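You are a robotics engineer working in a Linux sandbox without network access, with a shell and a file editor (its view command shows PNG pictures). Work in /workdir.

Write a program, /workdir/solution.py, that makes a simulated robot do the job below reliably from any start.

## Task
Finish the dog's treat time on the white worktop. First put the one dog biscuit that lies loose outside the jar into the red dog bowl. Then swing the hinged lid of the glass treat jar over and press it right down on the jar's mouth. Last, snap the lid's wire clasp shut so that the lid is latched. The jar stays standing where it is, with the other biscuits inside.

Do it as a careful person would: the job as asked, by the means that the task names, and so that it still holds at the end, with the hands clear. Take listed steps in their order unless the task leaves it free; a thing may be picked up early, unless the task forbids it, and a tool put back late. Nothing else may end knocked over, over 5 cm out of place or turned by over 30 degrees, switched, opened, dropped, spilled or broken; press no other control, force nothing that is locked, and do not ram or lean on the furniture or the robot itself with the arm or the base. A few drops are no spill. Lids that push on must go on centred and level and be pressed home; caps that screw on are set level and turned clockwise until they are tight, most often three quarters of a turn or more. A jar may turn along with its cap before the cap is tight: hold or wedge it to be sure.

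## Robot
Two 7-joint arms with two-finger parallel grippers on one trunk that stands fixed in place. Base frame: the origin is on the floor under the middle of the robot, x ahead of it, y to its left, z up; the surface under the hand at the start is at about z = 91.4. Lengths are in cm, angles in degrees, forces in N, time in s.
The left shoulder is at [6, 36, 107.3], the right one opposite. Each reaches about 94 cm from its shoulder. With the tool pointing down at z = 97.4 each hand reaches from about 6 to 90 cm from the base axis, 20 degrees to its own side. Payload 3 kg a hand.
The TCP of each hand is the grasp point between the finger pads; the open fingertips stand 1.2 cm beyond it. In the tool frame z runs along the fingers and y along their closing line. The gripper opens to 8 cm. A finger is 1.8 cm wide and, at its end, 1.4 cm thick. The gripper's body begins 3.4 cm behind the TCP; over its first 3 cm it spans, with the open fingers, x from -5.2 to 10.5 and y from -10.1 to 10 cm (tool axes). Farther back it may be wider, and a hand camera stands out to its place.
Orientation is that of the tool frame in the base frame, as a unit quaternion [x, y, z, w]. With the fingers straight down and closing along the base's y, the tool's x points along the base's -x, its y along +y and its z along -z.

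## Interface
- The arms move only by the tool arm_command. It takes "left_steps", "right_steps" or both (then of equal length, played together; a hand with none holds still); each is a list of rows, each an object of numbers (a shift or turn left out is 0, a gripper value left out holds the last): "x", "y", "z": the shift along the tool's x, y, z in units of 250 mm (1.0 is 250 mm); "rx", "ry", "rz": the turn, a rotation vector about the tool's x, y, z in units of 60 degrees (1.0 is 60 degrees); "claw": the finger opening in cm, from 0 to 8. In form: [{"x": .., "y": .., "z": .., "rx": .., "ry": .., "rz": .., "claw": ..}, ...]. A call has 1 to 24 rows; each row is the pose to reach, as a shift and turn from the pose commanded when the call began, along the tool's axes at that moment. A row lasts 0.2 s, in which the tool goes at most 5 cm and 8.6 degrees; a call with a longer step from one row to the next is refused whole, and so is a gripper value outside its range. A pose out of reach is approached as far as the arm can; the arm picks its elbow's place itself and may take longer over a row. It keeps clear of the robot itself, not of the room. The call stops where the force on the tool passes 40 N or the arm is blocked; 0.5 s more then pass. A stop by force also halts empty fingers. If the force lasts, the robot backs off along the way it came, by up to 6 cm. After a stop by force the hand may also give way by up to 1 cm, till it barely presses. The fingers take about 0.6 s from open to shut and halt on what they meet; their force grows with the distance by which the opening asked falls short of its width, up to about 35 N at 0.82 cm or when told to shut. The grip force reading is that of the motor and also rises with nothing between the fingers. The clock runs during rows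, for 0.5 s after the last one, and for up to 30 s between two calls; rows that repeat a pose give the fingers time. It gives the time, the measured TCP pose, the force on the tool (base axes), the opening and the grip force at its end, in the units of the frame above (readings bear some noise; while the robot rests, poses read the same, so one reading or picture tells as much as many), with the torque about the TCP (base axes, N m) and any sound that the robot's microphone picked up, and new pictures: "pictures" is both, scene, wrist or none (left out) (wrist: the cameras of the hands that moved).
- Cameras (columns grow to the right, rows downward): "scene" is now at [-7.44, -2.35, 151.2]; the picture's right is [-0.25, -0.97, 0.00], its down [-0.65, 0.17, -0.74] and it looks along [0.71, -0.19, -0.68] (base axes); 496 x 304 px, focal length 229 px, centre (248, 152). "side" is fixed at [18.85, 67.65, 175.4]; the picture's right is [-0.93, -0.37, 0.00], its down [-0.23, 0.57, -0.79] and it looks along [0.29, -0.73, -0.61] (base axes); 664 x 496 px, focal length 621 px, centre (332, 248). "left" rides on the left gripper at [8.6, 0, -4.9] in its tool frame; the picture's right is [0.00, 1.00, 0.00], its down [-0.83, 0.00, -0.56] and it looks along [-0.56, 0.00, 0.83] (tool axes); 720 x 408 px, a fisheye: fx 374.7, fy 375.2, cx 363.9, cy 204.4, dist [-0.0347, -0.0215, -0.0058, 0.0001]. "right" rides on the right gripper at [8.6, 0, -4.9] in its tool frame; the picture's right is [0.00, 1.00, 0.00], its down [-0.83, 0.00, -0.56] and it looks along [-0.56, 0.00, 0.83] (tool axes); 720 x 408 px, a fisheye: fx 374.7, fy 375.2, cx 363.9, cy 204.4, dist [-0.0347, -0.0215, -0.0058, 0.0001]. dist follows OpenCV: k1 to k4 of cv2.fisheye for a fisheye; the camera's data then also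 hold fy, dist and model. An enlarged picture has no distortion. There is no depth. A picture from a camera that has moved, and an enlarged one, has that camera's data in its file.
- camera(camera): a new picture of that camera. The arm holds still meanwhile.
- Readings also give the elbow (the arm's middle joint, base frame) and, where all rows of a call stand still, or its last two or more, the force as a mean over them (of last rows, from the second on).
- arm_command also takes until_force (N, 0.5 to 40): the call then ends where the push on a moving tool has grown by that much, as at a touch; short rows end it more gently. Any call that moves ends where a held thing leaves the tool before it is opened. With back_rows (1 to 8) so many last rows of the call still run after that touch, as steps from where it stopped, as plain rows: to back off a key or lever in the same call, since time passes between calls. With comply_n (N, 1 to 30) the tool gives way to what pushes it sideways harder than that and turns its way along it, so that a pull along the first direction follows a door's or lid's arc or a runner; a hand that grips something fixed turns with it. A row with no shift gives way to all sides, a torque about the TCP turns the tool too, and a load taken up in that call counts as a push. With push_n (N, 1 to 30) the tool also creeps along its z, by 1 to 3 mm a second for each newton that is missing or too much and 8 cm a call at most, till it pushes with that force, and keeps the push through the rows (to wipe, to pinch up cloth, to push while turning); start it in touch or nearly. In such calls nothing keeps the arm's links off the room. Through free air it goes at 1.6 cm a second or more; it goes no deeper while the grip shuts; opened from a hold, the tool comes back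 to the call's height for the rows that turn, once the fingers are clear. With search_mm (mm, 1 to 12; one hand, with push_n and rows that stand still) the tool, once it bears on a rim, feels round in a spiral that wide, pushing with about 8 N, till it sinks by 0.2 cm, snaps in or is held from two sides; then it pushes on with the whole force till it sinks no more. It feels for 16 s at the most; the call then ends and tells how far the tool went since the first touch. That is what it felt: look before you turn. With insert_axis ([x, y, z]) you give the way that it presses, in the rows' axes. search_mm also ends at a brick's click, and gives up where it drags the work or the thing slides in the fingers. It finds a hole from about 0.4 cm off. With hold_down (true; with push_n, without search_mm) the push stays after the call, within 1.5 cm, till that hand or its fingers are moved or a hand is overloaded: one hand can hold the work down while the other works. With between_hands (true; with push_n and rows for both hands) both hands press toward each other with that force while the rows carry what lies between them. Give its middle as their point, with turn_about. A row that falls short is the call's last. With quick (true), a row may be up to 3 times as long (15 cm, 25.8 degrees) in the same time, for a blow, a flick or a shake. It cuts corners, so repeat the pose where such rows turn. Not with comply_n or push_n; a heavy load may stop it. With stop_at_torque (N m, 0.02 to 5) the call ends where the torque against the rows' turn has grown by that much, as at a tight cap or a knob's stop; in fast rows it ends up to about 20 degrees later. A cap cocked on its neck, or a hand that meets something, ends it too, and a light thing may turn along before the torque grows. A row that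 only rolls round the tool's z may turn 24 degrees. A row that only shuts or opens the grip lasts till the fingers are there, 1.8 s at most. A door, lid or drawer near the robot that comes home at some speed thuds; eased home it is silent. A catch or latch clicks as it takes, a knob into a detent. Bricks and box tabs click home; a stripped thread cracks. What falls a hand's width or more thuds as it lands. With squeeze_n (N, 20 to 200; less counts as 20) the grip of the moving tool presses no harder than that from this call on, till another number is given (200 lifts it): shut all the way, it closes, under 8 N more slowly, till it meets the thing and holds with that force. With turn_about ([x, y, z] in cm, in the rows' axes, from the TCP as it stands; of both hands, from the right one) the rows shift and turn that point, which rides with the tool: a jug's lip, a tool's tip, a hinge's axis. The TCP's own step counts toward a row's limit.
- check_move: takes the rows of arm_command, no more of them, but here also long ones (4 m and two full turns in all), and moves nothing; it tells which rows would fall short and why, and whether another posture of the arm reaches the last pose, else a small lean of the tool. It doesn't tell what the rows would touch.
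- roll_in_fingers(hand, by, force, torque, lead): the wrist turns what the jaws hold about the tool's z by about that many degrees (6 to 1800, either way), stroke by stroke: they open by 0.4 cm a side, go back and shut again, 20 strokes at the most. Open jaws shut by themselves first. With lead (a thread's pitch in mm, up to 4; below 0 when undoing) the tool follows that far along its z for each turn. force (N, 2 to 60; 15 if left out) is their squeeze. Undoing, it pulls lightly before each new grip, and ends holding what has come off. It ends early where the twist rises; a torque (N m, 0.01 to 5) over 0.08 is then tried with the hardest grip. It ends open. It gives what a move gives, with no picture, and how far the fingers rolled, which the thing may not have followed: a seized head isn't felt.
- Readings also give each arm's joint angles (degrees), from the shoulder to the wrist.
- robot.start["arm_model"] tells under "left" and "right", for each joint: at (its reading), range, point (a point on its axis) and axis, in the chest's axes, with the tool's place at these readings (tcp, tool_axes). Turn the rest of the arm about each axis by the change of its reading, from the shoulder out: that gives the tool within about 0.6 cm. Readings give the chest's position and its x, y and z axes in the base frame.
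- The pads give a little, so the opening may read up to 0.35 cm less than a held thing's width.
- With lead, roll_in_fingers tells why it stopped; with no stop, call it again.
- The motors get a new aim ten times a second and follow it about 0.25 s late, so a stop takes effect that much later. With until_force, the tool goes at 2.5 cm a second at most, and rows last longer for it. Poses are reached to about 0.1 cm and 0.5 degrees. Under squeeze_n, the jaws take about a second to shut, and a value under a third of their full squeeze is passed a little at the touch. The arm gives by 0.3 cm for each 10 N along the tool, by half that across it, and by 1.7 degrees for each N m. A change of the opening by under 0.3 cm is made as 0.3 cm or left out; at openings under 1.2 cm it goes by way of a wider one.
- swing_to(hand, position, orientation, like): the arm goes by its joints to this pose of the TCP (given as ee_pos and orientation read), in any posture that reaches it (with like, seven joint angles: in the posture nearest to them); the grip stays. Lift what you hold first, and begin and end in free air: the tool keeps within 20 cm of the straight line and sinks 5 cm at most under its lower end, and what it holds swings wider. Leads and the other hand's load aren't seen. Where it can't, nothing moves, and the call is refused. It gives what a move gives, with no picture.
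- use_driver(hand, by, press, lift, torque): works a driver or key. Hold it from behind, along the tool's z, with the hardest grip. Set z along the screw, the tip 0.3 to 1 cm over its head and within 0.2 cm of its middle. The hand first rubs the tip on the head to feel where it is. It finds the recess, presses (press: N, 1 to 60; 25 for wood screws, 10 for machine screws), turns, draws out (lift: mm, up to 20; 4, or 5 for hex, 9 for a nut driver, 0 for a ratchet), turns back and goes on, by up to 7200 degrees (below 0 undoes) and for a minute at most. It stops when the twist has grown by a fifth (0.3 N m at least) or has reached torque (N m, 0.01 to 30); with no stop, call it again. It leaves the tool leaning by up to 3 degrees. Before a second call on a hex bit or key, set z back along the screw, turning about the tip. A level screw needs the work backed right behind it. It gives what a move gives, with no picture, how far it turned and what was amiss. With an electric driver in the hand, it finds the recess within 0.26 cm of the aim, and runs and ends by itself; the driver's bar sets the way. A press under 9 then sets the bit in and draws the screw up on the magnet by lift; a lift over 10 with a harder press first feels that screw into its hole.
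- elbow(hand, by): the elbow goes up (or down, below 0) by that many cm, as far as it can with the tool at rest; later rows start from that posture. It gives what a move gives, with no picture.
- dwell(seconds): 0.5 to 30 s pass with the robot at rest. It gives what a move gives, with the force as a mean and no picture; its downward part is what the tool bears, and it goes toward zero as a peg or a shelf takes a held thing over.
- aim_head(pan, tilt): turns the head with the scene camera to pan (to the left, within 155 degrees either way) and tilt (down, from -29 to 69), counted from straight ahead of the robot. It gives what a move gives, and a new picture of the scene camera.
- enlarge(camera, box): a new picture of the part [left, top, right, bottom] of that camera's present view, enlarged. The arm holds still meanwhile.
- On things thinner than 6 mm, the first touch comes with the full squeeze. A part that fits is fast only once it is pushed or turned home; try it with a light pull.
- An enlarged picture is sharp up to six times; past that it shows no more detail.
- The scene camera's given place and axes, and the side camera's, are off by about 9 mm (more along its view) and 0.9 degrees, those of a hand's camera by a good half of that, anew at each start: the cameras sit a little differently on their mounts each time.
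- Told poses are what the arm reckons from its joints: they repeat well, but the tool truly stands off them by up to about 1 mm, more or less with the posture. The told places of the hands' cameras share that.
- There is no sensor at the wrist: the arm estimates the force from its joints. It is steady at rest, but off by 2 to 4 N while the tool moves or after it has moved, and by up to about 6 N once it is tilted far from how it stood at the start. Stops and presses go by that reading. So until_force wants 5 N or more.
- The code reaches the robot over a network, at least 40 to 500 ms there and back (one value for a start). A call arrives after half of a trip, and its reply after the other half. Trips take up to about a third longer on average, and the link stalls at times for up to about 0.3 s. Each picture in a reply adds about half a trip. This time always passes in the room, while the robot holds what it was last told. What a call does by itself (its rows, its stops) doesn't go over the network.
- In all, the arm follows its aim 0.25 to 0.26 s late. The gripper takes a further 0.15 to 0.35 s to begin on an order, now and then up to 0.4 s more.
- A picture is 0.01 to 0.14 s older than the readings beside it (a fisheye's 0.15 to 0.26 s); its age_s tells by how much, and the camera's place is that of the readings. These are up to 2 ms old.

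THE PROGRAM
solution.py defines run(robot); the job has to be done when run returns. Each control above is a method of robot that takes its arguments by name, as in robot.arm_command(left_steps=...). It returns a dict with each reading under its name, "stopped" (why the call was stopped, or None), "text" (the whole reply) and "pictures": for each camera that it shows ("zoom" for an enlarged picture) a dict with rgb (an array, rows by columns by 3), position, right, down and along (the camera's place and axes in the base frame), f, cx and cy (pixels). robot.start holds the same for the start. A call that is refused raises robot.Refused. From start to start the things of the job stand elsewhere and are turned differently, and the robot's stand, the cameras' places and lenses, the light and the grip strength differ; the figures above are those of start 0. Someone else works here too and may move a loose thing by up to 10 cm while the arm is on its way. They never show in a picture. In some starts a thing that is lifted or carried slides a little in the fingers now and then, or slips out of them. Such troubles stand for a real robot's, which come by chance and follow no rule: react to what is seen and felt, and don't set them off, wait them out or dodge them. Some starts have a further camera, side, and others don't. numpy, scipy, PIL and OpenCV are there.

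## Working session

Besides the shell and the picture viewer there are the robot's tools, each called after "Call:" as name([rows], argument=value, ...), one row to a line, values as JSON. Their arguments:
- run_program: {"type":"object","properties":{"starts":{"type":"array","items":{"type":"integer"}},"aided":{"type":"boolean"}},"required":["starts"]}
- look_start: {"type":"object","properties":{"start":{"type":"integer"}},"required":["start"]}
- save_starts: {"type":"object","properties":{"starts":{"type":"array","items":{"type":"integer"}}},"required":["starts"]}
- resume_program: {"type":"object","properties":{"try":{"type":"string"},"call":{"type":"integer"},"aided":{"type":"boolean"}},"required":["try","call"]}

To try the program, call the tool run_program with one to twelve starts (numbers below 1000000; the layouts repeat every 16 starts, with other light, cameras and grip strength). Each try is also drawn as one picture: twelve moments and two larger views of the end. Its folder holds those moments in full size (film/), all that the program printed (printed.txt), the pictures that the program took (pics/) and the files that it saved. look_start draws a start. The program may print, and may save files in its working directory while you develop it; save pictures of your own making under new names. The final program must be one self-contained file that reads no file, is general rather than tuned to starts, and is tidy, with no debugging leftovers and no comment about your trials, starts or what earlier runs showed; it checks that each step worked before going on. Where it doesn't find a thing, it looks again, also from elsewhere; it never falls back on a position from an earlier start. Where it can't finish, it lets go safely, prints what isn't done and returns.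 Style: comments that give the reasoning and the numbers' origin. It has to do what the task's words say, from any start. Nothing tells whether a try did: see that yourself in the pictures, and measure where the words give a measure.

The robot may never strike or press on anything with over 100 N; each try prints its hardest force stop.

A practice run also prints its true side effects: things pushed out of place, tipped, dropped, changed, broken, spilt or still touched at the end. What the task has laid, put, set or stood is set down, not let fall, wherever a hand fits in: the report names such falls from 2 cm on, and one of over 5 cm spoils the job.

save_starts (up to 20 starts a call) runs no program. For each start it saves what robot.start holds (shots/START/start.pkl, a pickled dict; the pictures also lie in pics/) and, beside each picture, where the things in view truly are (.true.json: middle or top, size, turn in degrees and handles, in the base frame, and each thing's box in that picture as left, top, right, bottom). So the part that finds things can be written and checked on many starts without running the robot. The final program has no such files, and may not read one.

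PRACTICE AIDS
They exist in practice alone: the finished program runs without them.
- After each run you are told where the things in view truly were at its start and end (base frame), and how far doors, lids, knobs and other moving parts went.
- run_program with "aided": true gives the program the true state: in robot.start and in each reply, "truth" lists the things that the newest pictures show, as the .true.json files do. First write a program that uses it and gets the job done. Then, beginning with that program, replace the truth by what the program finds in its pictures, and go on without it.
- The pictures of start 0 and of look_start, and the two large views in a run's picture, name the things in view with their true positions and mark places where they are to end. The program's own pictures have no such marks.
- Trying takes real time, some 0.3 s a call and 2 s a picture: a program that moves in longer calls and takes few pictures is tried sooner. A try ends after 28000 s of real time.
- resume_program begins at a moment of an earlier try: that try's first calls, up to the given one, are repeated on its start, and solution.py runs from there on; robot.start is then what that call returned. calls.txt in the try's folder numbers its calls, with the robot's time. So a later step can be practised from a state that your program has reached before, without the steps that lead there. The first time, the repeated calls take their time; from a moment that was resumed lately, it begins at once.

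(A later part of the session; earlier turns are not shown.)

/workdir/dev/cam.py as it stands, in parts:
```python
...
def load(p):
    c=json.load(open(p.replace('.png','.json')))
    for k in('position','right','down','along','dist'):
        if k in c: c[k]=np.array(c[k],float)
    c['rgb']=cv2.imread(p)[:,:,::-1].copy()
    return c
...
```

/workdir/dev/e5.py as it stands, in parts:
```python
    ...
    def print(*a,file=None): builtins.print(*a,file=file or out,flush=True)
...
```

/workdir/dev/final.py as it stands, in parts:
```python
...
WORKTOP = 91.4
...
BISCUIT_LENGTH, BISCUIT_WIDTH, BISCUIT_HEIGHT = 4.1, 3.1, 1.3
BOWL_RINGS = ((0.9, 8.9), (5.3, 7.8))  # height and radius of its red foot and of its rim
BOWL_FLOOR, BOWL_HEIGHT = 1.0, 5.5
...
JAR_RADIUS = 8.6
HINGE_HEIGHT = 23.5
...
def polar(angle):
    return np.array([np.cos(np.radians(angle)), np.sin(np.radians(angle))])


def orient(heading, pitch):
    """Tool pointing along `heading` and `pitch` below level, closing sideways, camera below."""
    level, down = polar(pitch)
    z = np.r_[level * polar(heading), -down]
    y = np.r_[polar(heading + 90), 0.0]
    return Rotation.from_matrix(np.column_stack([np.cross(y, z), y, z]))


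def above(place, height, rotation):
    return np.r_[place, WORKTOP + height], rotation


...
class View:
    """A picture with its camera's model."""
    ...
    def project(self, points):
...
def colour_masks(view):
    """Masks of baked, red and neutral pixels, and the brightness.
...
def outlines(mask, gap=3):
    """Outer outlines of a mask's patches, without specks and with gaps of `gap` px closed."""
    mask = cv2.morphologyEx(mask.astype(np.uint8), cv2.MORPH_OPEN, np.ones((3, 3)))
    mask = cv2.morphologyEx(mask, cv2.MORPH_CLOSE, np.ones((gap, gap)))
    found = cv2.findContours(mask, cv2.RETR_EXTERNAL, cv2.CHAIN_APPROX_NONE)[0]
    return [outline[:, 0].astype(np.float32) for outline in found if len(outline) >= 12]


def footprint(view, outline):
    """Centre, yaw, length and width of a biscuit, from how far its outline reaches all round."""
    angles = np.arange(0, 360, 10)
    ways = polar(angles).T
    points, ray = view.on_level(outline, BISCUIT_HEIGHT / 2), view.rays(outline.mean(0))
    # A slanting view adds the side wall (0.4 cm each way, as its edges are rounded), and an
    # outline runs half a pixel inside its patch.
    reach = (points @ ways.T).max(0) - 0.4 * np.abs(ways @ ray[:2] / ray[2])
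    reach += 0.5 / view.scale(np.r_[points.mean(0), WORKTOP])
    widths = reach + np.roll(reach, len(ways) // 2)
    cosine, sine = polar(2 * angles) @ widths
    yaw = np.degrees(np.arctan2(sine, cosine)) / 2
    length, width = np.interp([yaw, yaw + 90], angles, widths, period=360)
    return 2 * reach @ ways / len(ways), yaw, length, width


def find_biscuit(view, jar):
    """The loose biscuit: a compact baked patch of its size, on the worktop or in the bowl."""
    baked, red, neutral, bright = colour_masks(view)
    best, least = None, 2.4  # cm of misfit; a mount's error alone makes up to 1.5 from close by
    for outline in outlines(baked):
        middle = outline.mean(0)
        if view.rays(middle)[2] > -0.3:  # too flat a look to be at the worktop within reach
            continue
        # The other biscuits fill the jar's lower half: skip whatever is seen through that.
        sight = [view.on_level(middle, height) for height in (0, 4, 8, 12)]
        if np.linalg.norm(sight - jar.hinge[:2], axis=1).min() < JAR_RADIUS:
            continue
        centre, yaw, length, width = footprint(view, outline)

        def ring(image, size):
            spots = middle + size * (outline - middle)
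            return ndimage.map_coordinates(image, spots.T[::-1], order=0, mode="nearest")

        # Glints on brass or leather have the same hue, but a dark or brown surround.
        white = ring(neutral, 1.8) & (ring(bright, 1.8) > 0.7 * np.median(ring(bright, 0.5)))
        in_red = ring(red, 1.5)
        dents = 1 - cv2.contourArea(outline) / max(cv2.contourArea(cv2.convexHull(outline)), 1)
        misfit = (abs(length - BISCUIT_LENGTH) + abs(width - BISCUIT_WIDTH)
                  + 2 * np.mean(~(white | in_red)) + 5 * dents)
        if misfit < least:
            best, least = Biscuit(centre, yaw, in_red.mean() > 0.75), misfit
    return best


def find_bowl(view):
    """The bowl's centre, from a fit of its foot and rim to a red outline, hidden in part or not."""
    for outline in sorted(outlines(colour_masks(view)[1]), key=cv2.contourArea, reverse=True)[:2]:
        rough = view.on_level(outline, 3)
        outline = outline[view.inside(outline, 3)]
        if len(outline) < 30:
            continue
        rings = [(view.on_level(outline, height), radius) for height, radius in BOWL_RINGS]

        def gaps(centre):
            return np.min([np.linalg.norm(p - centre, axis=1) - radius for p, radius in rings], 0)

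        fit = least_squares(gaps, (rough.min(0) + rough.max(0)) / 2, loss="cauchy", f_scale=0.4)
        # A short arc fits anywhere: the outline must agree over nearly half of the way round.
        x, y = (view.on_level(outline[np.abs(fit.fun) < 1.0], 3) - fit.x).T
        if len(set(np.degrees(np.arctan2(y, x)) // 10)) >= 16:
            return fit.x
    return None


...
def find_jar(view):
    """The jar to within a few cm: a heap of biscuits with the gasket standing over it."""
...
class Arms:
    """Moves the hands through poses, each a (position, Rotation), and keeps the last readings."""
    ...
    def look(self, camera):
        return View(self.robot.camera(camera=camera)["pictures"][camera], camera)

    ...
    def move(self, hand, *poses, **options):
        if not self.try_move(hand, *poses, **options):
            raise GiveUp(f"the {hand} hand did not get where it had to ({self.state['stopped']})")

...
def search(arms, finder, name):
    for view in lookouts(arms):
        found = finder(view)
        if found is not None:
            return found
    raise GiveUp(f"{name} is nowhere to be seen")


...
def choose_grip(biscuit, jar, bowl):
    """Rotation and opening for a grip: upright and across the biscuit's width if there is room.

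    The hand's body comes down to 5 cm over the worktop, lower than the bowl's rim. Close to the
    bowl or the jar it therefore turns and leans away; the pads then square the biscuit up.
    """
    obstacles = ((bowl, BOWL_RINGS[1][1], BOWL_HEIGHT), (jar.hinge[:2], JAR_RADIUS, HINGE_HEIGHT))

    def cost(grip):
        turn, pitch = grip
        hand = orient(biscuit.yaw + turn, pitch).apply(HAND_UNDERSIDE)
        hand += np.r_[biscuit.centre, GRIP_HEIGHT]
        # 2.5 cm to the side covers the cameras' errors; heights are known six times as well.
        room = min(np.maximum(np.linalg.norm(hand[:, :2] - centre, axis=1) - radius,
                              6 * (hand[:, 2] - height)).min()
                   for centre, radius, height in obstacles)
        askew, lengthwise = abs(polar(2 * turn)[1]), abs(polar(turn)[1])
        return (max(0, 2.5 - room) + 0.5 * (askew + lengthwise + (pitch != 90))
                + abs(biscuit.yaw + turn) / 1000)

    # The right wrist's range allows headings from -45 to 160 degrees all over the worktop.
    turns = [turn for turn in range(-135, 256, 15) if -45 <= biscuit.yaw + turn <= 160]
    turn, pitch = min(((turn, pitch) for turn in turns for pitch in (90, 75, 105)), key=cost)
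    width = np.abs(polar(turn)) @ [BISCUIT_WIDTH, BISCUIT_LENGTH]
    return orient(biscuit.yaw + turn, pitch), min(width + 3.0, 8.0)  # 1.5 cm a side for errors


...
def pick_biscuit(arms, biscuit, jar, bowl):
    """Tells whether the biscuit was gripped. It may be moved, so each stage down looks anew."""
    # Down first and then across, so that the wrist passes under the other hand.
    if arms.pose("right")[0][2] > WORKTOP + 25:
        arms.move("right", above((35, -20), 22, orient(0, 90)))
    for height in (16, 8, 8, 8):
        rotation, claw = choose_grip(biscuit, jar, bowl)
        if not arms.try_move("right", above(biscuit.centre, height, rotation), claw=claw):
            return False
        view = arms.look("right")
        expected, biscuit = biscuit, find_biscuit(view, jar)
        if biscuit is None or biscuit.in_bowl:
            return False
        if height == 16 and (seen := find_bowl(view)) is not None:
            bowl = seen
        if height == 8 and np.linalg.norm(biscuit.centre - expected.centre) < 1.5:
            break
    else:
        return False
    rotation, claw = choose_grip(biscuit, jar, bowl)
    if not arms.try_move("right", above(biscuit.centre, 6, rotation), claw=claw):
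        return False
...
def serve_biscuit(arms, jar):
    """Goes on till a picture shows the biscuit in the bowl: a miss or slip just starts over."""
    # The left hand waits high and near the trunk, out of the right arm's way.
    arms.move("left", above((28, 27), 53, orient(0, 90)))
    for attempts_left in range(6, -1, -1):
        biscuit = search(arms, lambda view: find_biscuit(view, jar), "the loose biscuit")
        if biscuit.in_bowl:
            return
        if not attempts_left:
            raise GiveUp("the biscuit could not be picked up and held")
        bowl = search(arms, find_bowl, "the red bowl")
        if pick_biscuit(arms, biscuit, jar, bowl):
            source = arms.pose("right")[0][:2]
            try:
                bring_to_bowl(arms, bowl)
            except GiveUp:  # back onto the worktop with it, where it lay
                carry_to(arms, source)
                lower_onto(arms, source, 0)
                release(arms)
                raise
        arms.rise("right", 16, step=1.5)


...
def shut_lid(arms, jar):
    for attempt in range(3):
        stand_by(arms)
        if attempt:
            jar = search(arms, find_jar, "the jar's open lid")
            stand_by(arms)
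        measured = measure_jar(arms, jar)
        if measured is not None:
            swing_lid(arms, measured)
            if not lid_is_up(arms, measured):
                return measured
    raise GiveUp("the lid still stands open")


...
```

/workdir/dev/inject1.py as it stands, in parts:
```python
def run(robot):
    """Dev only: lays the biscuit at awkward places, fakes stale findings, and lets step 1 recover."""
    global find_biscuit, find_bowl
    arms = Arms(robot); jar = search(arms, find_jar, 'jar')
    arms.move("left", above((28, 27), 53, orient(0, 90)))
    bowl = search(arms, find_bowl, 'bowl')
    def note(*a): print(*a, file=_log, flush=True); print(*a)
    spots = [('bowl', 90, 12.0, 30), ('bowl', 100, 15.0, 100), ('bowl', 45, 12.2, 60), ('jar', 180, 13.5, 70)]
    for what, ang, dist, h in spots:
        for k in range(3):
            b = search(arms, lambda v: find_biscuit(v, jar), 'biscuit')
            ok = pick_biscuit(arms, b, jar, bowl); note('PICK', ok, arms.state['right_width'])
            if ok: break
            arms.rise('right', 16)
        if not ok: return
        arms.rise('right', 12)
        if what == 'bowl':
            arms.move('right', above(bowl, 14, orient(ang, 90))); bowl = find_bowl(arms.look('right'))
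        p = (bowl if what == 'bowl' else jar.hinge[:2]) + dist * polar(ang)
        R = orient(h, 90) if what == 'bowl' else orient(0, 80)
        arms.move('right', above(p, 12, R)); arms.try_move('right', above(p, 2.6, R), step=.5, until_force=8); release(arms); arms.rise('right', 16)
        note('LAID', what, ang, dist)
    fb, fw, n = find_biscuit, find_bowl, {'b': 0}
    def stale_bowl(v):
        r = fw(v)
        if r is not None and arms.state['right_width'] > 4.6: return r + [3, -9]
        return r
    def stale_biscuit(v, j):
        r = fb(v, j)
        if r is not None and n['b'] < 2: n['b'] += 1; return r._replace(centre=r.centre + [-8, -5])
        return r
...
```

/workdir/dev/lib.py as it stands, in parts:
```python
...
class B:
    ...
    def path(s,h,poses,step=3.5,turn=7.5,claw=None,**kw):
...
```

Call:
run_program(starts=[2,5])

```text
start 2: the program crashed; ended at 164 s after 138 calls; force stops 0; side effects: biscuit was pushed out of place; spare biscuit was dropped, not set down; spare dog biscuit was let fall 8 cm into its place; picture: runs/013_start2/film.png
truly, at the start (base frame, cm): spare dog biscuit middle [41.4, -4.3, 92.0], turned -129.0 degrees; dog food bowl middle [38.7, -32.6, 94.1], turned -114.0 degrees; treat jar lid middle [74.8, 10.5, 119.1], turned to 150.0 degrees (shut 0.0, open 150.0); jar clasp middle [77.4, 13.0, 126.3], turned to 75.0 degrees (shut 0.0, open 75.0)
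truly, at the end (base frame, cm): spare dog biscuit middle [62.0, 7.6, 92.0], turned 92.0 degrees; dog food bowl middle [38.8, -33.5, 94.1], turned -115.0 degrees; treat jar lid middle [77.1, 11.0, 119.1], turned to 150.0 degrees (shut 0.0, open 150.0); jar clasp middle [79.9, 13.4, 126.3], turned to 75.0 degrees (shut 0.0, open 75.0); dog biscuit middle [68.2, 6.8, 99.5], turned 73.0 degrees; dog biscuit middle [68.3, 10.0, 98.9], turned -125.0 degrees; dog biscuit middle [71.8, 7.2, 100.6], turned -53.0 degrees; dog biscuit middle [69.3, 7.0, 97.9], turned 157.0 degrees; dog biscuit middle [67.8, 9.1, 95.9], turned -109.0 degrees; dog biscuit middle [70.3, 2.4, 98.7], turned -152.0 degrees; dog biscuit middle [72.8, 8.8, 99.1], turned 156.0 degrees; dog biscuit middle [71.4, 11.0, 97.5], turned -120.0 degrees; dog biscuit middle [70.6, 11.5, 96.7], turned 15.0 degrees; glass treat jar middle [73.8, 8.2, 102.8], turned -140.0 degrees; dog biscuit middle [67.9, 8.8, 93.7], turned -83.0 degrees; dog biscuit middle [69.2, 12.3, 95.0], turned -40.0 degrees
truly, parts that move: treat jar lid turns from 0 (shut) to 150 (open) degrees: 150 at the start, 150 to 150 on the way, 150 at the end; jar clasp turns from 0 (shut) to 75 (open) degrees: 75 at the start, 75 to 75 on the way, 75 at the end; left drawer slides from 0 (shut) to 420 (open) mm: 0 at the start, 0 to 0 on the way, 0 at the end; left sunglasses arm turns from 0 (shut) to 87 (open) degrees: -0 at the start, -0 to -0 on the way, -0 at the end; right drawer slides from 0 (shut) to 420 (open) mm: 0 at the start, 0 to 0 on the way, 0 at the end; right sunglasses arm turns from 0 (shut) to 87 (open) degrees: -0 at the start, -0 to -0 on the way, -0 at the end; crate bolt slides from 0 (shut) to 43 (open) mm: 0 at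 the start, 0 to 0 on the way, 0 at the end
PICK True 2.97
LAID bowl 90 12.0
PICK True 4.09
LAID bowl 100 15.0
PICK True 3.96
LAID bowl 45 12.2
PICK True 3.96
LAID jar 180 13.5
Traceback (most recent call last):
  File "solution.py", line 874, in run
    serve_biscuit(arms, jar); note('SERVED')
    ~~~~~~~~~~~~~^^^^^^^^^^^
  File "solution.py", line 579, in serve_biscuit
    raise GiveUp("the biscuit could not be picked up and held")
<run_path>.GiveUp: the biscuit could not be picked up and held

start 5: the program ran to its end; ended at 131 s after 91 calls; force stops 0; side effects: none; picture: runs/013_start5/film.png
truly, at the start (base frame, cm): spare dog biscuit middle [35.3, 3.4, 92.0], turned -107.0 degrees; dog food bowl middle [39.1, -23.7, 94.1], turned -116.0 degrees; treat jar lid middle [74.8, 15.5, 119.1], turned to 150.0 degrees (shut 0.0, open 150.0); jar clasp middle [77.4, 18.0, 126.3], turned to 75.0 degrees (shut 0.0, open 75.0); dog biscuit middle [66.6, 9.7, 102.1], turned -39.0 degrees
truly, at the end (base frame, cm): spare dog biscuit middle [38.9, -24.3, 93.0], turned -143.0 degrees; dog food bowl middle [39.2, -24.5, 94.1], turned -117.0 degrees; treat jar lid middle [74.8, 15.5, 119.1], turned to 150.0 degrees (shut 0.0, open 150.0); jar clasp middle [77.4, 18.0, 126.3], turned to 75.0 degrees (shut 0.0, open 75.0); lead loop clamp middle [63.7, -11.8, 93.1], turned 63.0 degrees; dotted dog lead middle [63.1, -7.2, 93.0], its own corners [[59.3, 0.6, 91.5], [63.4, -11.8, 91.5], [63.4, -11.8, 94.5], [59.3, 0.6, 94.5]], 19% lying open; pair of sunglasses middle [57.3, -53.6, 94.3], turned -123.0 degrees; snap hook middle [60.8, 4.4, 93.1], turned -122.0 degrees; left sunglasses arm middle [67.9, -52.0, 94.2], turned to -0.0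 degrees (shut 0.0, open 87.0); left drawer middle [50.7, -0.3, 74.1], slid to 0.0 (shut 0.0, open 42.0); dog biscuit middle [66.6, 9.7, 102.1], turned -39.0 degrees; dog biscuit middle [69.1, 7.0, 96.9], turned -28.0 degrees
truly, parts that move: treat jar lid turns from 0 (shut) to 150 (open) degrees: 150 at the start, 150 to 150 on the way, 150 at the end; jar clasp turns from 0 (shut) to 75 (open) degrees: 75 at the start, 75 to 75 on the way, 75 at the end; left drawer slides from 0 (shut) to 420 (open) mm: 0 at the start, 0 to 0 on the way, 0 at the end; crate bolt slides from 0 (shut) to 43 (open) mm: 0 at the start, 0 to 0 on the way, 0 at the end; left sunglasses arm turns from 0 (shut) to 87 (open) degrees: -0 at the start, -0 to -0 on the way, -0 at the end; right drawer slides from 0 (shut) to 420 (open) mm: 0 at the start, 0 to 0 on the way, 0 at the end; right sunglasses arm turns from 0 (shut) to 87 (open) degrees: -0 at the start, -0 to -0 on the way, -0 at the end
PICK True 2.97
LAID bowl 90 12.0
PICK True 3.36
LAID bowl 100 15.0
PICK True 3.19
LAID bowl 45 12.2
PICK True 3.04
LAID jar 180 13.5
SERVED
```

```bash
cd /workdir && grep -nE "PICK|LAID|stopped|thud|choose|pick_" runs/013_start2/log.txt | cut -c1-170 | head -60; echo; grep -n -A42 "LAID jar" runs/013_start2/log.txt | cut -c1-150 | grep -v choose; echo; grep -E "PICK|LAID|stopped|thud" runs/013_start5/log.txt | cut -c1-170; grep -B6 -A3 "stopped" runs/013_start5/log.txt | cut -c1-120 | head -30
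```

```text
7:choose_grip  (h56/0, 6.1)
11:choose_grip  (h49/0, 6.1)
14:choose_grip  (h52/0, 6.1)
18:pick_biscuit  True
19:PICK True 2.97
27:LAID bowl 90 12.0
29:choose_grip  (h39/15, 6.1)
33:choose_grip  (h99/15, 7.76)
36:choose_grip  (h98/15, 7.76)
40:pick_biscuit  True
41:PICK True 4.09
49:LAID bowl 100 15.0
51:choose_grip  (h68/15, 7.73)
55:choose_grip  (h114/15, 7.1)
58:choose_grip  (h114/15, 7.1)
62:pick_biscuit  True
63:PICK True 3.96
71:LAID bowl 45 12.2
73:choose_grip  (h67/15, 7.1)
77:choose_grip  (h63/15, 7.1)
80:choose_grip  (h63/15, 7.1)
84:pick_biscuit  True
85:PICK True 3.96
88:    91.0 r 19 r [60.5, 7.7, 100.9] [-1.9, 0.5, -1.3] 3.96  stopped in row 7 (right hand): the force on the tool changed by as much as was asked; the 
91:LAID jar 180 13.5
97:choose_grip  (h105/0, 7.06)
101:choose_grip  (h6/0, 7.1)
104:choose_grip  (h-2/15, 7.1)
107:choose_grip  (h-1/15, 7.1)
110:pick_biscuit  False
115:choose_grip  (h-0/15, 7.1)
119:choose_grip  (h0/15, 7.1)
122:choose_grip  (h-1/15, 7.1)
125:pick_biscuit  False
130:choose_grip  (h0/15, 7.1)
134:choose_grip  (h0/15, 7.1)
137:choose_grip  (h-2/15, 7.1)
140:pick_biscuit  False
145:choose_grip  (h-0/15, 7.1)
149:choose_grip  (h0/15, 7.1)
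152:choose_grip  (h-1/15, 7.1)
155:pick_biscuit  False
160:choose_grip  (h-0/15, 7.1)
164:choose_grip  (h-0/15, 7.1)
167:choose_grip  (h-1/15, 7.1)
170:pick_biscuit  False
175:choose_grip  (h0/15, 7.1)
179:choose_grip  (h1/15, 7.1)
182:choose_grip  (h-1/15, 7.1)
185:pick_biscuit  False

91:LAID jar 180 13.5
92-    95.0 r 1 r [60.6, 7.8, 107.4] [1.5, -1.3, -0.3] 5.94  
93-    95.9 l 1 l [28.0, 27.0, 144.4] [0.0, -1.1, -0.2] 7.99  
94-find_biscuit scene None
95-find_biscuit right ([61.52, 7.7], 89.57, False)
96-find_bowl scene [41.58, -34.4]
98-    100.6 r 16 r [53.6, 2.7, 107.4] [0.6, 0.8, 0.2] 7.06  
99-find_biscuit right ([62.64, 7.23], -83.57, False)
100-find_bowl right None
102-    104.6 r 15 r [54.6, 2.2, 99.4] [0.6, 0.1, 1.0] 7.06  
103-find_biscuit right ([62.6, 7.9], 88.28, False)
105-    106.2 r 3 r [62.6, 7.9, 99.5] [-1.0, -1.5, 0.1] 7.06  
106-find_biscuit right ([61.81, 7.65], 88.82, False)
108-    107.5 r 1 r [61.8, 7.6, 97.3] [1.7, 1.1, -0.5] 7.06  
109-    110.0 r 9 r [61.7, 7.6, 93.0] [1.9, -0.7, -0.1] 7.06  
110-pick_biscuit  False
111-    112.9 r 10 r [61.7, 7.6, 107.4] [0.1, -0.6, -1.1] 7.06  
112-find_biscuit scene None
113-find_biscuit right ([61.46, 7.72], 89.92, False)
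114-find_bowl scene [41.58, -34.38]
116-    114.6 r 1 r [61.5, 7.7, 107.4] [0.2, 1.3, -0.6] 7.06  
117-find_biscuit right ([61.45, 7.74], -89.54, False)
118-find_bowl right None
120-    116.2 r 3 r [61.4, 7.8, 99.5] [1.5, 0.5, -0.2] 7.06  
121-find_biscuit right ([61.77, 7.59], 89.07, False)
123-    117.4 r 1 r [61.8, 7.6, 97.3] [-0.4, 0.2, -0.3] 7.06  
124-    119.9 r 9 r [61.8, 7.6, 93.0] [1.0, -1.4, -0.3] 7.06  
125-pick_biscuit  False
126-    122.8 r 10 r [61.8, 7.5, 107.4] [0.2, 0.2, -1.0] 7.06  
127-find_biscuit scene None
128-find_biscuit right ([61.47, 7.74], -89.6, False)
129-find_bowl scene [41.6, -34.4]
131-    124.5 r 1 r [61.5, 7.7, 107.4] [2.0, 0.7, -1.0] 7.06  
132-find_biscuit right ([61.44, 7.72], -89.92, False)
133-find_bowl right None

PICK True 2.97
    27.4 r 19 r [39.1, -12.4, 95.4] [-0.4, 1.3, -0.2] 2.97  stopped in row 18 (right hand): the force on the tool changed by as much as was asked; the
LAID bowl 90 12.0
PICK True 3.36
LAID bowl 100 15.0
PICK True 3.19
LAID bowl 45 12.2
PICK True 3.04
LAID jar 180 13.5
    126.4 r 12 r [39.0, -24.4, 94.5] [0.2, 0.1, -0.5] 3.36  stopped in row 12 (right hand): the force on the tool changed by as much as was asked; the
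pick_biscuit  True
PICK True 2.97
    18.0 r 4 r [35.2, 3.1, 103.4] [0.0, 0.1, -1.2] 2.97  
    20.3 r 8 r [37.8, -22.7, 105.4] [0.7, 2.5, -0.8] 2.97  
find_bowl right [39.15, -24.46]
    23.1 r 9 r [39.3, -12.4, 103.4] [-0.3, -0.7, -0.7] 2.97  
    27.4 r 19 r [39.1, -12.4, 95.4] [-0.4, 1.3, -0.2] 2.97  stopped in row 18 (right hand): the force on the tool change
    28.7 r 1 r [39.1, -12.4, 95.5] [-0.1, 3.3, 2.2] 4.95  
    30.2 r 4 r [39.1, -12.5, 107.3] [-0.3, 1.5, 0.4] 4.96  
LAID bowl 90 12.0
--
    119.2 r 20 r [40.8, -32.4, 101.3] [-0.8, 2.7, -0.7] 3.38  
find_bowl right [38.04, -24.59]
    120.4 r 1 r [40.8, -32.4, 101.4] [-0.5, 2.2, 0.4] 3.38  
    121.9 r 4 r [38.0, -24.6, 101.5] [0.2, -1.0, 0.9] 3.38  
find_bowl right [39.01, -24.43]
    123.1 r 1 r [39.1, -24.5, 100.1] [-1.3, -0.2, 0.5] 3.38  
    126.4 r 12 r [39.0, -24.4, 94.5] [0.2, 0.1, -0.5] 3.36  stopped in row 12 (right hand): the force on the tool change
lower_onto  True
    127.7 r 1 r [39.0, -24.4, 94.5] [0.2, 0.2, -0.5] 5.35  
    130.2 r 9 r [39.0, -24.5, 107.4] [0.0, 1.5, -0.7] 5.35  
```

View /workdir/runs/013_start2/film.png

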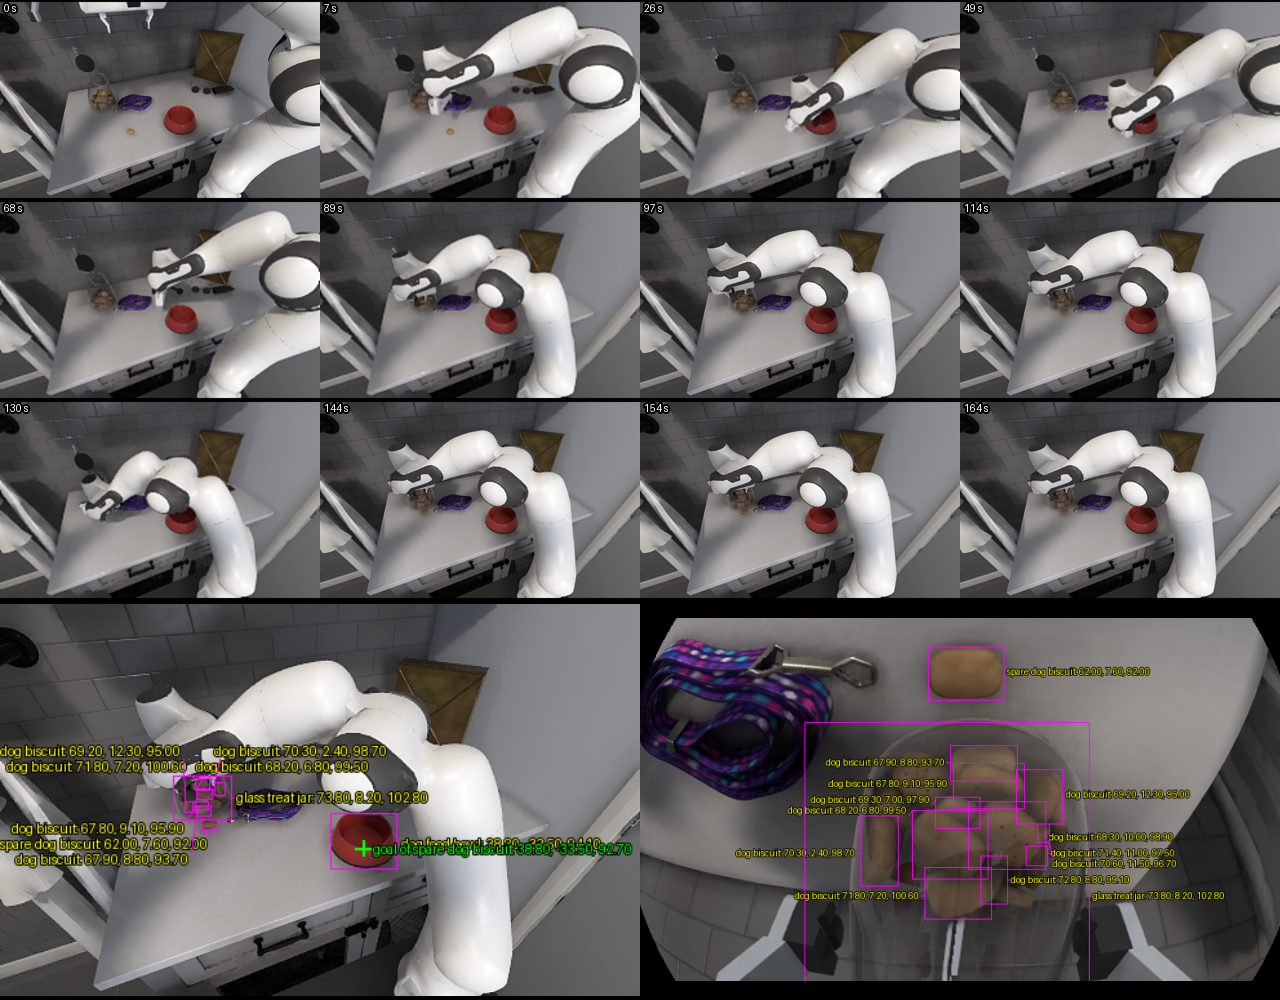

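```bash
cd /workdir && python3 - <<'E'
import glob,sys
exec(open('dev/final.py').read()); sys.path.insert(0,'dev'); from cam import load
fs=[f for f in sorted(glob.glob('runs/013_start2/pics/*_right.png')) if load(f)['position'][2]<100]
f=fs[-1]; v=View(load(f),'right'); m=colour_masks(v)[0]
im=np.ascontiguousarray(v.rgb[:,:,::-1])
for o in outlines(m): cv2.polylines(im,[o.astype(np.int32)],True,(0,255,0),1)
cv2.imwrite('pics/a.png',im); print(f); print(open('runs/013_start2/log.txt').read().split('\n')[1])
E
```

```text
runs/013_start2/pics/155_right.png
find_jar scene Jar([73.94, 7.78, 114.9],45.0,151.0)
```

View /workdir/pics/a.png

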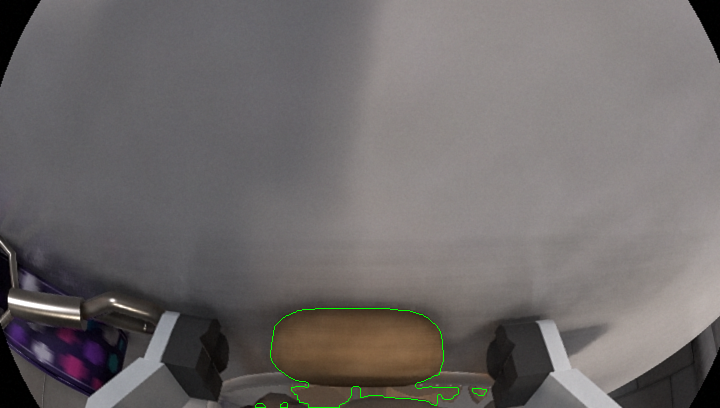

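```bash
cd /workdir && python3 - <<'E'
s=open('dev/final.py').read()
def rep(a,b):
    global s
    assert s.count(a)==1,a
    s=s.replace(a,b)
rep('''    view = arms.look("right")
    if not any(np.linalg.norm(footprint(view, outline)[0] - biscuit.centre) < 1.3
               for outline in outlines(colour_masks(view)[0])):
        return False
''','''    if not still_there(arms.look("right"), biscuit):
        return False
''')
rep('''def find_bowl(view):''','''def still_there(view, biscuit):
    """Whether the middle of the biscuit's place is still baked in colour, whatever lies behind."""
    spots = biscuit.centre + 0.7 * polar(np.arange(0, 360, 30)).T
    pixels = view.project([[x, y, WORKTOP + BISCUIT_HEIGHT / 2] for x, y in spots])
    return sample(colour_masks(view)[0], pixels).mean() > 0.7


def find_bowl(view):''')
rep('''def footprint(view, outline):''','''def sample(image, pixels):
    return ndimage.map_coordinates(image, pixels.T[::-1], order=0, mode="nearest")


def footprint(view, outline):''')
rep('''        centre, yaw, length, width = footprint(view, outline)

        def ring(image, size):
            spots = middle + size * (outline - middle)
            return ndimage.map_coordinates(image, spots.T[::-1], order=0, mode="nearest")

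        # Glints on brass or leather have the same hue, but a dark or brown surround.
        white = ring(neutral, 1.8) & (ring(bright, 1.8) > 0.7 * np.median(ring(bright, 0.5)))
        in_red = ring(red, 1.5)
''','''        centre, yaw, length, width = footprint(view, outline)
        # Glints on brass or leather have the same hue, but a dark or brown surround.
        core, near, far = (middle + size * (outline - middle) for size in (0.5, 1.5, 1.8))
        white = sample(neutral, far) & (sample(bright, far) > 0.7 * np.median(sample(bright, core)))
        in_red = sample(red, near)
''')
rep('''    obstacles = ((bowl, BOWL_RINGS[1][1], BOWL_HEIGHT), (jar.hinge[:2], JAR_RADIUS, HINGE_HEIGHT))
''','''    # The jar gets 4 cm more, as it stands as high as the wrist, which is thicker than the hand.
    obstacles = ((bowl, BOWL_RINGS[1][1], BOWL_HEIGHT),
                 (jar.hinge[:2], JAR_RADIUS + 4, HINGE_HEIGHT))
''')
rep('''    # The left hand waits high and near the trunk, out of the right arm's way.
    arms.move("left", above((28, 27), 53, orient(0, 90)))
''','')
rep('''        jar = search(arms, find_jar, "the jar's open lid")
        serve_biscuit''','''        # The left hand waits high and near the trunk, out of the right arm's way. Its camera is
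        # nearer to the worktop than the head's and sits truer, so it gets the first look.
        arms.move("left", above((30, 26), 53, orient(-10, 78)))
        jar = find_jar(arms.look("left")) or search(arms, find_jar, "the jar's open lid")
        serve_biscuit''')
open('dev/final.py','w').write(s)
d=open('dev/inject1.py').read()
d=d.replace('''    arms = Arms(robot); jar = search(arms, find_jar, 'jar')
    arms.move("left", above((28, 27), 53, orient(0, 90)))
''','''    arms = Arms(robot); arms.move("left", above((30, 26), 53, orient(-10, 78)))
    jar = find_jar(arms.look("left")) or search(arms, find_jar, 'jar')
''')
d=d.replace("spots = [('bowl', 90, 12.0, 30), ('bowl', 100, 15.0, 100), ('bowl', 45, 12.2, 60), ('jar', 180, 13.5, 70)]","spots = [('jar', 180, 17, 0), ('jar', 165, 14.5, -15), ('tab', 0, (33, 17), 50), ('tab', 0, (50, 22), 20)]")
d=d.replace("p = (bowl if what == 'bowl' else jar.hinge[:2]) + dist * polar(ang)","p = np.array(dist) if what == 'tab' else jar.hinge[:2] + dist * polar(ang)")
d=d.replace("R = orient(h, 90) if what == 'bowl' else orient(0, 80)","R = orient(h, 90 if what == 'tab' else 75)")
d=d.replace("above(p, 2.6, R)","above(p, 2.0, R)").replace("[-8, -5]","[-6, -7]")
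open('dev/inject1.py','w').write(d)
E
cat dev/final.py dev/debug.py dev/inject1.py > solution.py && (cd /tmp && python3 -c "exec(open('/workdir/solution.py').read())") && echo ok
```

```text
ok
```

Call:
run_program(starts=[2,11])

```text
start 2: the program ran to its end; ended at 130 s after 90 calls; force stops 0; side effects: none; picture: runs/014_start2/film.png
truly, at the start (base frame, cm): spare dog biscuit middle [41.4, -4.3, 92.0], turned -129.0 degrees; dog food bowl middle [38.7, -32.6, 94.1], turned -114.0 degrees; treat jar lid middle [74.8, 10.5, 119.1], turned to 150.0 degrees (shut 0.0, open 150.0); jar clasp middle [77.4, 13.0, 126.3], turned to 75.0 degrees (shut 0.0, open 75.0)
truly, at the end (base frame, cm): spare dog biscuit middle [38.0, -32.9, 93.0], turned -162.0 degrees; dog food bowl middle [38.7, -32.6, 94.1], turned -114.0 degrees; treat jar lid middle [74.8, 10.5, 119.1], turned to 150.0 degrees (shut 0.0, open 150.0); jar clasp middle [77.4, 13.0, 126.3], turned to 75.0 degrees (shut 0.0, open 75.0); lead loop clamp middle [63.7, -16.8, 93.1], turned 63.0 degrees; pair of sunglasses middle [57.3, -58.6, 94.3], turned -123.0 degrees; dotted dog lead middle [63.1, -12.2, 93.0], its own corners [[59.3, -4.4, 91.5], [63.4, -16.8, 91.5], [63.4, -16.8, 94.5], [59.3, -4.4, 94.5]], 19% lying open; left sunglasses arm middle [67.8, -57.0, 94.2], turned to -0.0 degrees (shut 0.0, open 87.0); snap hook middle [60.8, -0.6, 93.1], turned -122.0 degrees; right drawer middle [50.7, -58.1, 74.1], slid to 0.0 (shut 0.0, open 42.0); right sunglasses arm middle [60.2, -68.8, 94.2], turned to -0.0 degrees (shut 0.0, open 87.0); crate bolt middle [26.9, -31.0, 64.1], slid to 0.0 (shut 0.0, open 4.3)
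truly, parts that move: treat jar lid turns from 0 (shut) to 150 (open) degrees: 150 at the start, 150 to 150 on the way, 150 at the end; jar clasp turns from 0 (shut) to 75 (open) degrees: 75 at the start, 75 to 75 on the way, 75 at the end; left drawer slides from 0 (shut) to 420 (open) mm: 0 at the start, 0 to 0 on the way, 0 at the end; left sunglasses arm turns from 0 (shut) to 87 (open) degrees: -0 at the start, -0 to -0 on the way, -0 at the end; right drawer slides from 0 (shut) to 420 (open) mm: 0 at the start, 0 to 0 on the way, 0 at the end; right sunglasses arm turns from 0 (shut) to 87 (open) degrees: -0 at the start, -0 to -0 on the way, -0 at the end; crate bolt slides from 0 (shut) to 43 (open) mm: 0 at the start, 0 to 0 on the way, 0 at the end
PICK True 2.97
LAID jar 180 17
PICK True 2.97
LAID jar 165 14.5
PICK True 2.97
LAID tab 0 (33, 17)
PICK True 2.97
LAID tab 0 (50, 22)
SERVED

start 11: the program ran to its end; ended at 143 s after 90 calls; force stops 0; side effects: none; picture: runs/014_start11/film.png
truly, at the start (base frame, cm): spare dog biscuit middle [51.6, 0.2, 92.0], turned -16.0 degrees; dog food bowl middle [39.5, -40.0, 94.1], turned 108.0 degrees; treat jar lid middle [74.8, 15.5, 119.1], turned to 150.0 degrees (shut 0.0, open 150.0); jar clasp middle [77.4, 18.0, 126.3], turned to 75.0 degrees (shut 0.0, open 75.0)
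truly, at the end (base frame, cm): spare dog biscuit middle [39.3, -39.3, 93.0], turned 17.0 degrees; dog food bowl middle [39.5, -40.0, 94.1], turned 108.0 degrees; treat jar lid middle [74.8, 15.5, 119.1], turned to 150.0 degrees (shut 0.0, open 150.0); jar clasp middle [77.4, 18.0, 126.3], turned to 75.0 degrees (shut 0.0, open 75.0); pair of sunglasses middle [57.3, -53.6, 94.3], turned -123.0 degrees; left sunglasses arm middle [67.9, -52.0, 94.2], turned to -0.0 degrees (shut 0.0, open 87.0); right sunglasses arm middle [60.2, -63.8, 94.2], turned to -0.0 degrees (shut 0.0, open 87.0); leather glasses case middle [53.9, -70.3, 93.0], turned -94.0 degrees; right drawer middle [50.7, -53.1, 74.1], slid to 0.0 (shut 0.0, open 42.0); lead loop clamp middle [63.7, -11.8, 93.1], turned 63.0 degrees; dotted dog lead middle [63.1, -7.2, 93.0], its own corners [[59.3, 0.6, 91.5], [63.4, -11.8, 91.5], [63.4, -11.8, 94.5], [59.3, 0.6, 94.5]], 19% lying open
truly, parts that move: treat jar lid turns from 0 (shut) to 150 (open) degrees: 150 at the start, 150 to 150 on the way, 150 at the end; jar clasp turns from 0 (shut) to 75 (open) degrees: 75 at the start, 75 to 75 on the way, 75 at the end; left drawer slides from 0 (shut) to 420 (open) mm: 0 at the start, 0 to 0 on the way, 0 at the end; left sunglasses arm turns from 0 (shut) to 87 (open) degrees: -0 at the start, -0 to -0 on the way, -0 at the end; right drawer slides from 0 (shut) to 420 (open) mm: 0 at the start, 0 to 0 on the way, 0 at the end; right sunglasses arm turns from 0 (shut) to 87 (open) degrees: -0 at the start, -0 to -0 on the way, -0 at the end; crate bolt slides from 0 (shut) to 43 (open) mm: 0 at the start, 0 to 0 on the way, 0 at the end
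PICK True 3.16
LAID jar 180 17
PICK True 2.96
LAID jar 165 14.5
PICK True 2.99
LAID tab 0 (33, 17)
PICK True 2.96
LAID tab 0 (50, 22)
SERVED
```

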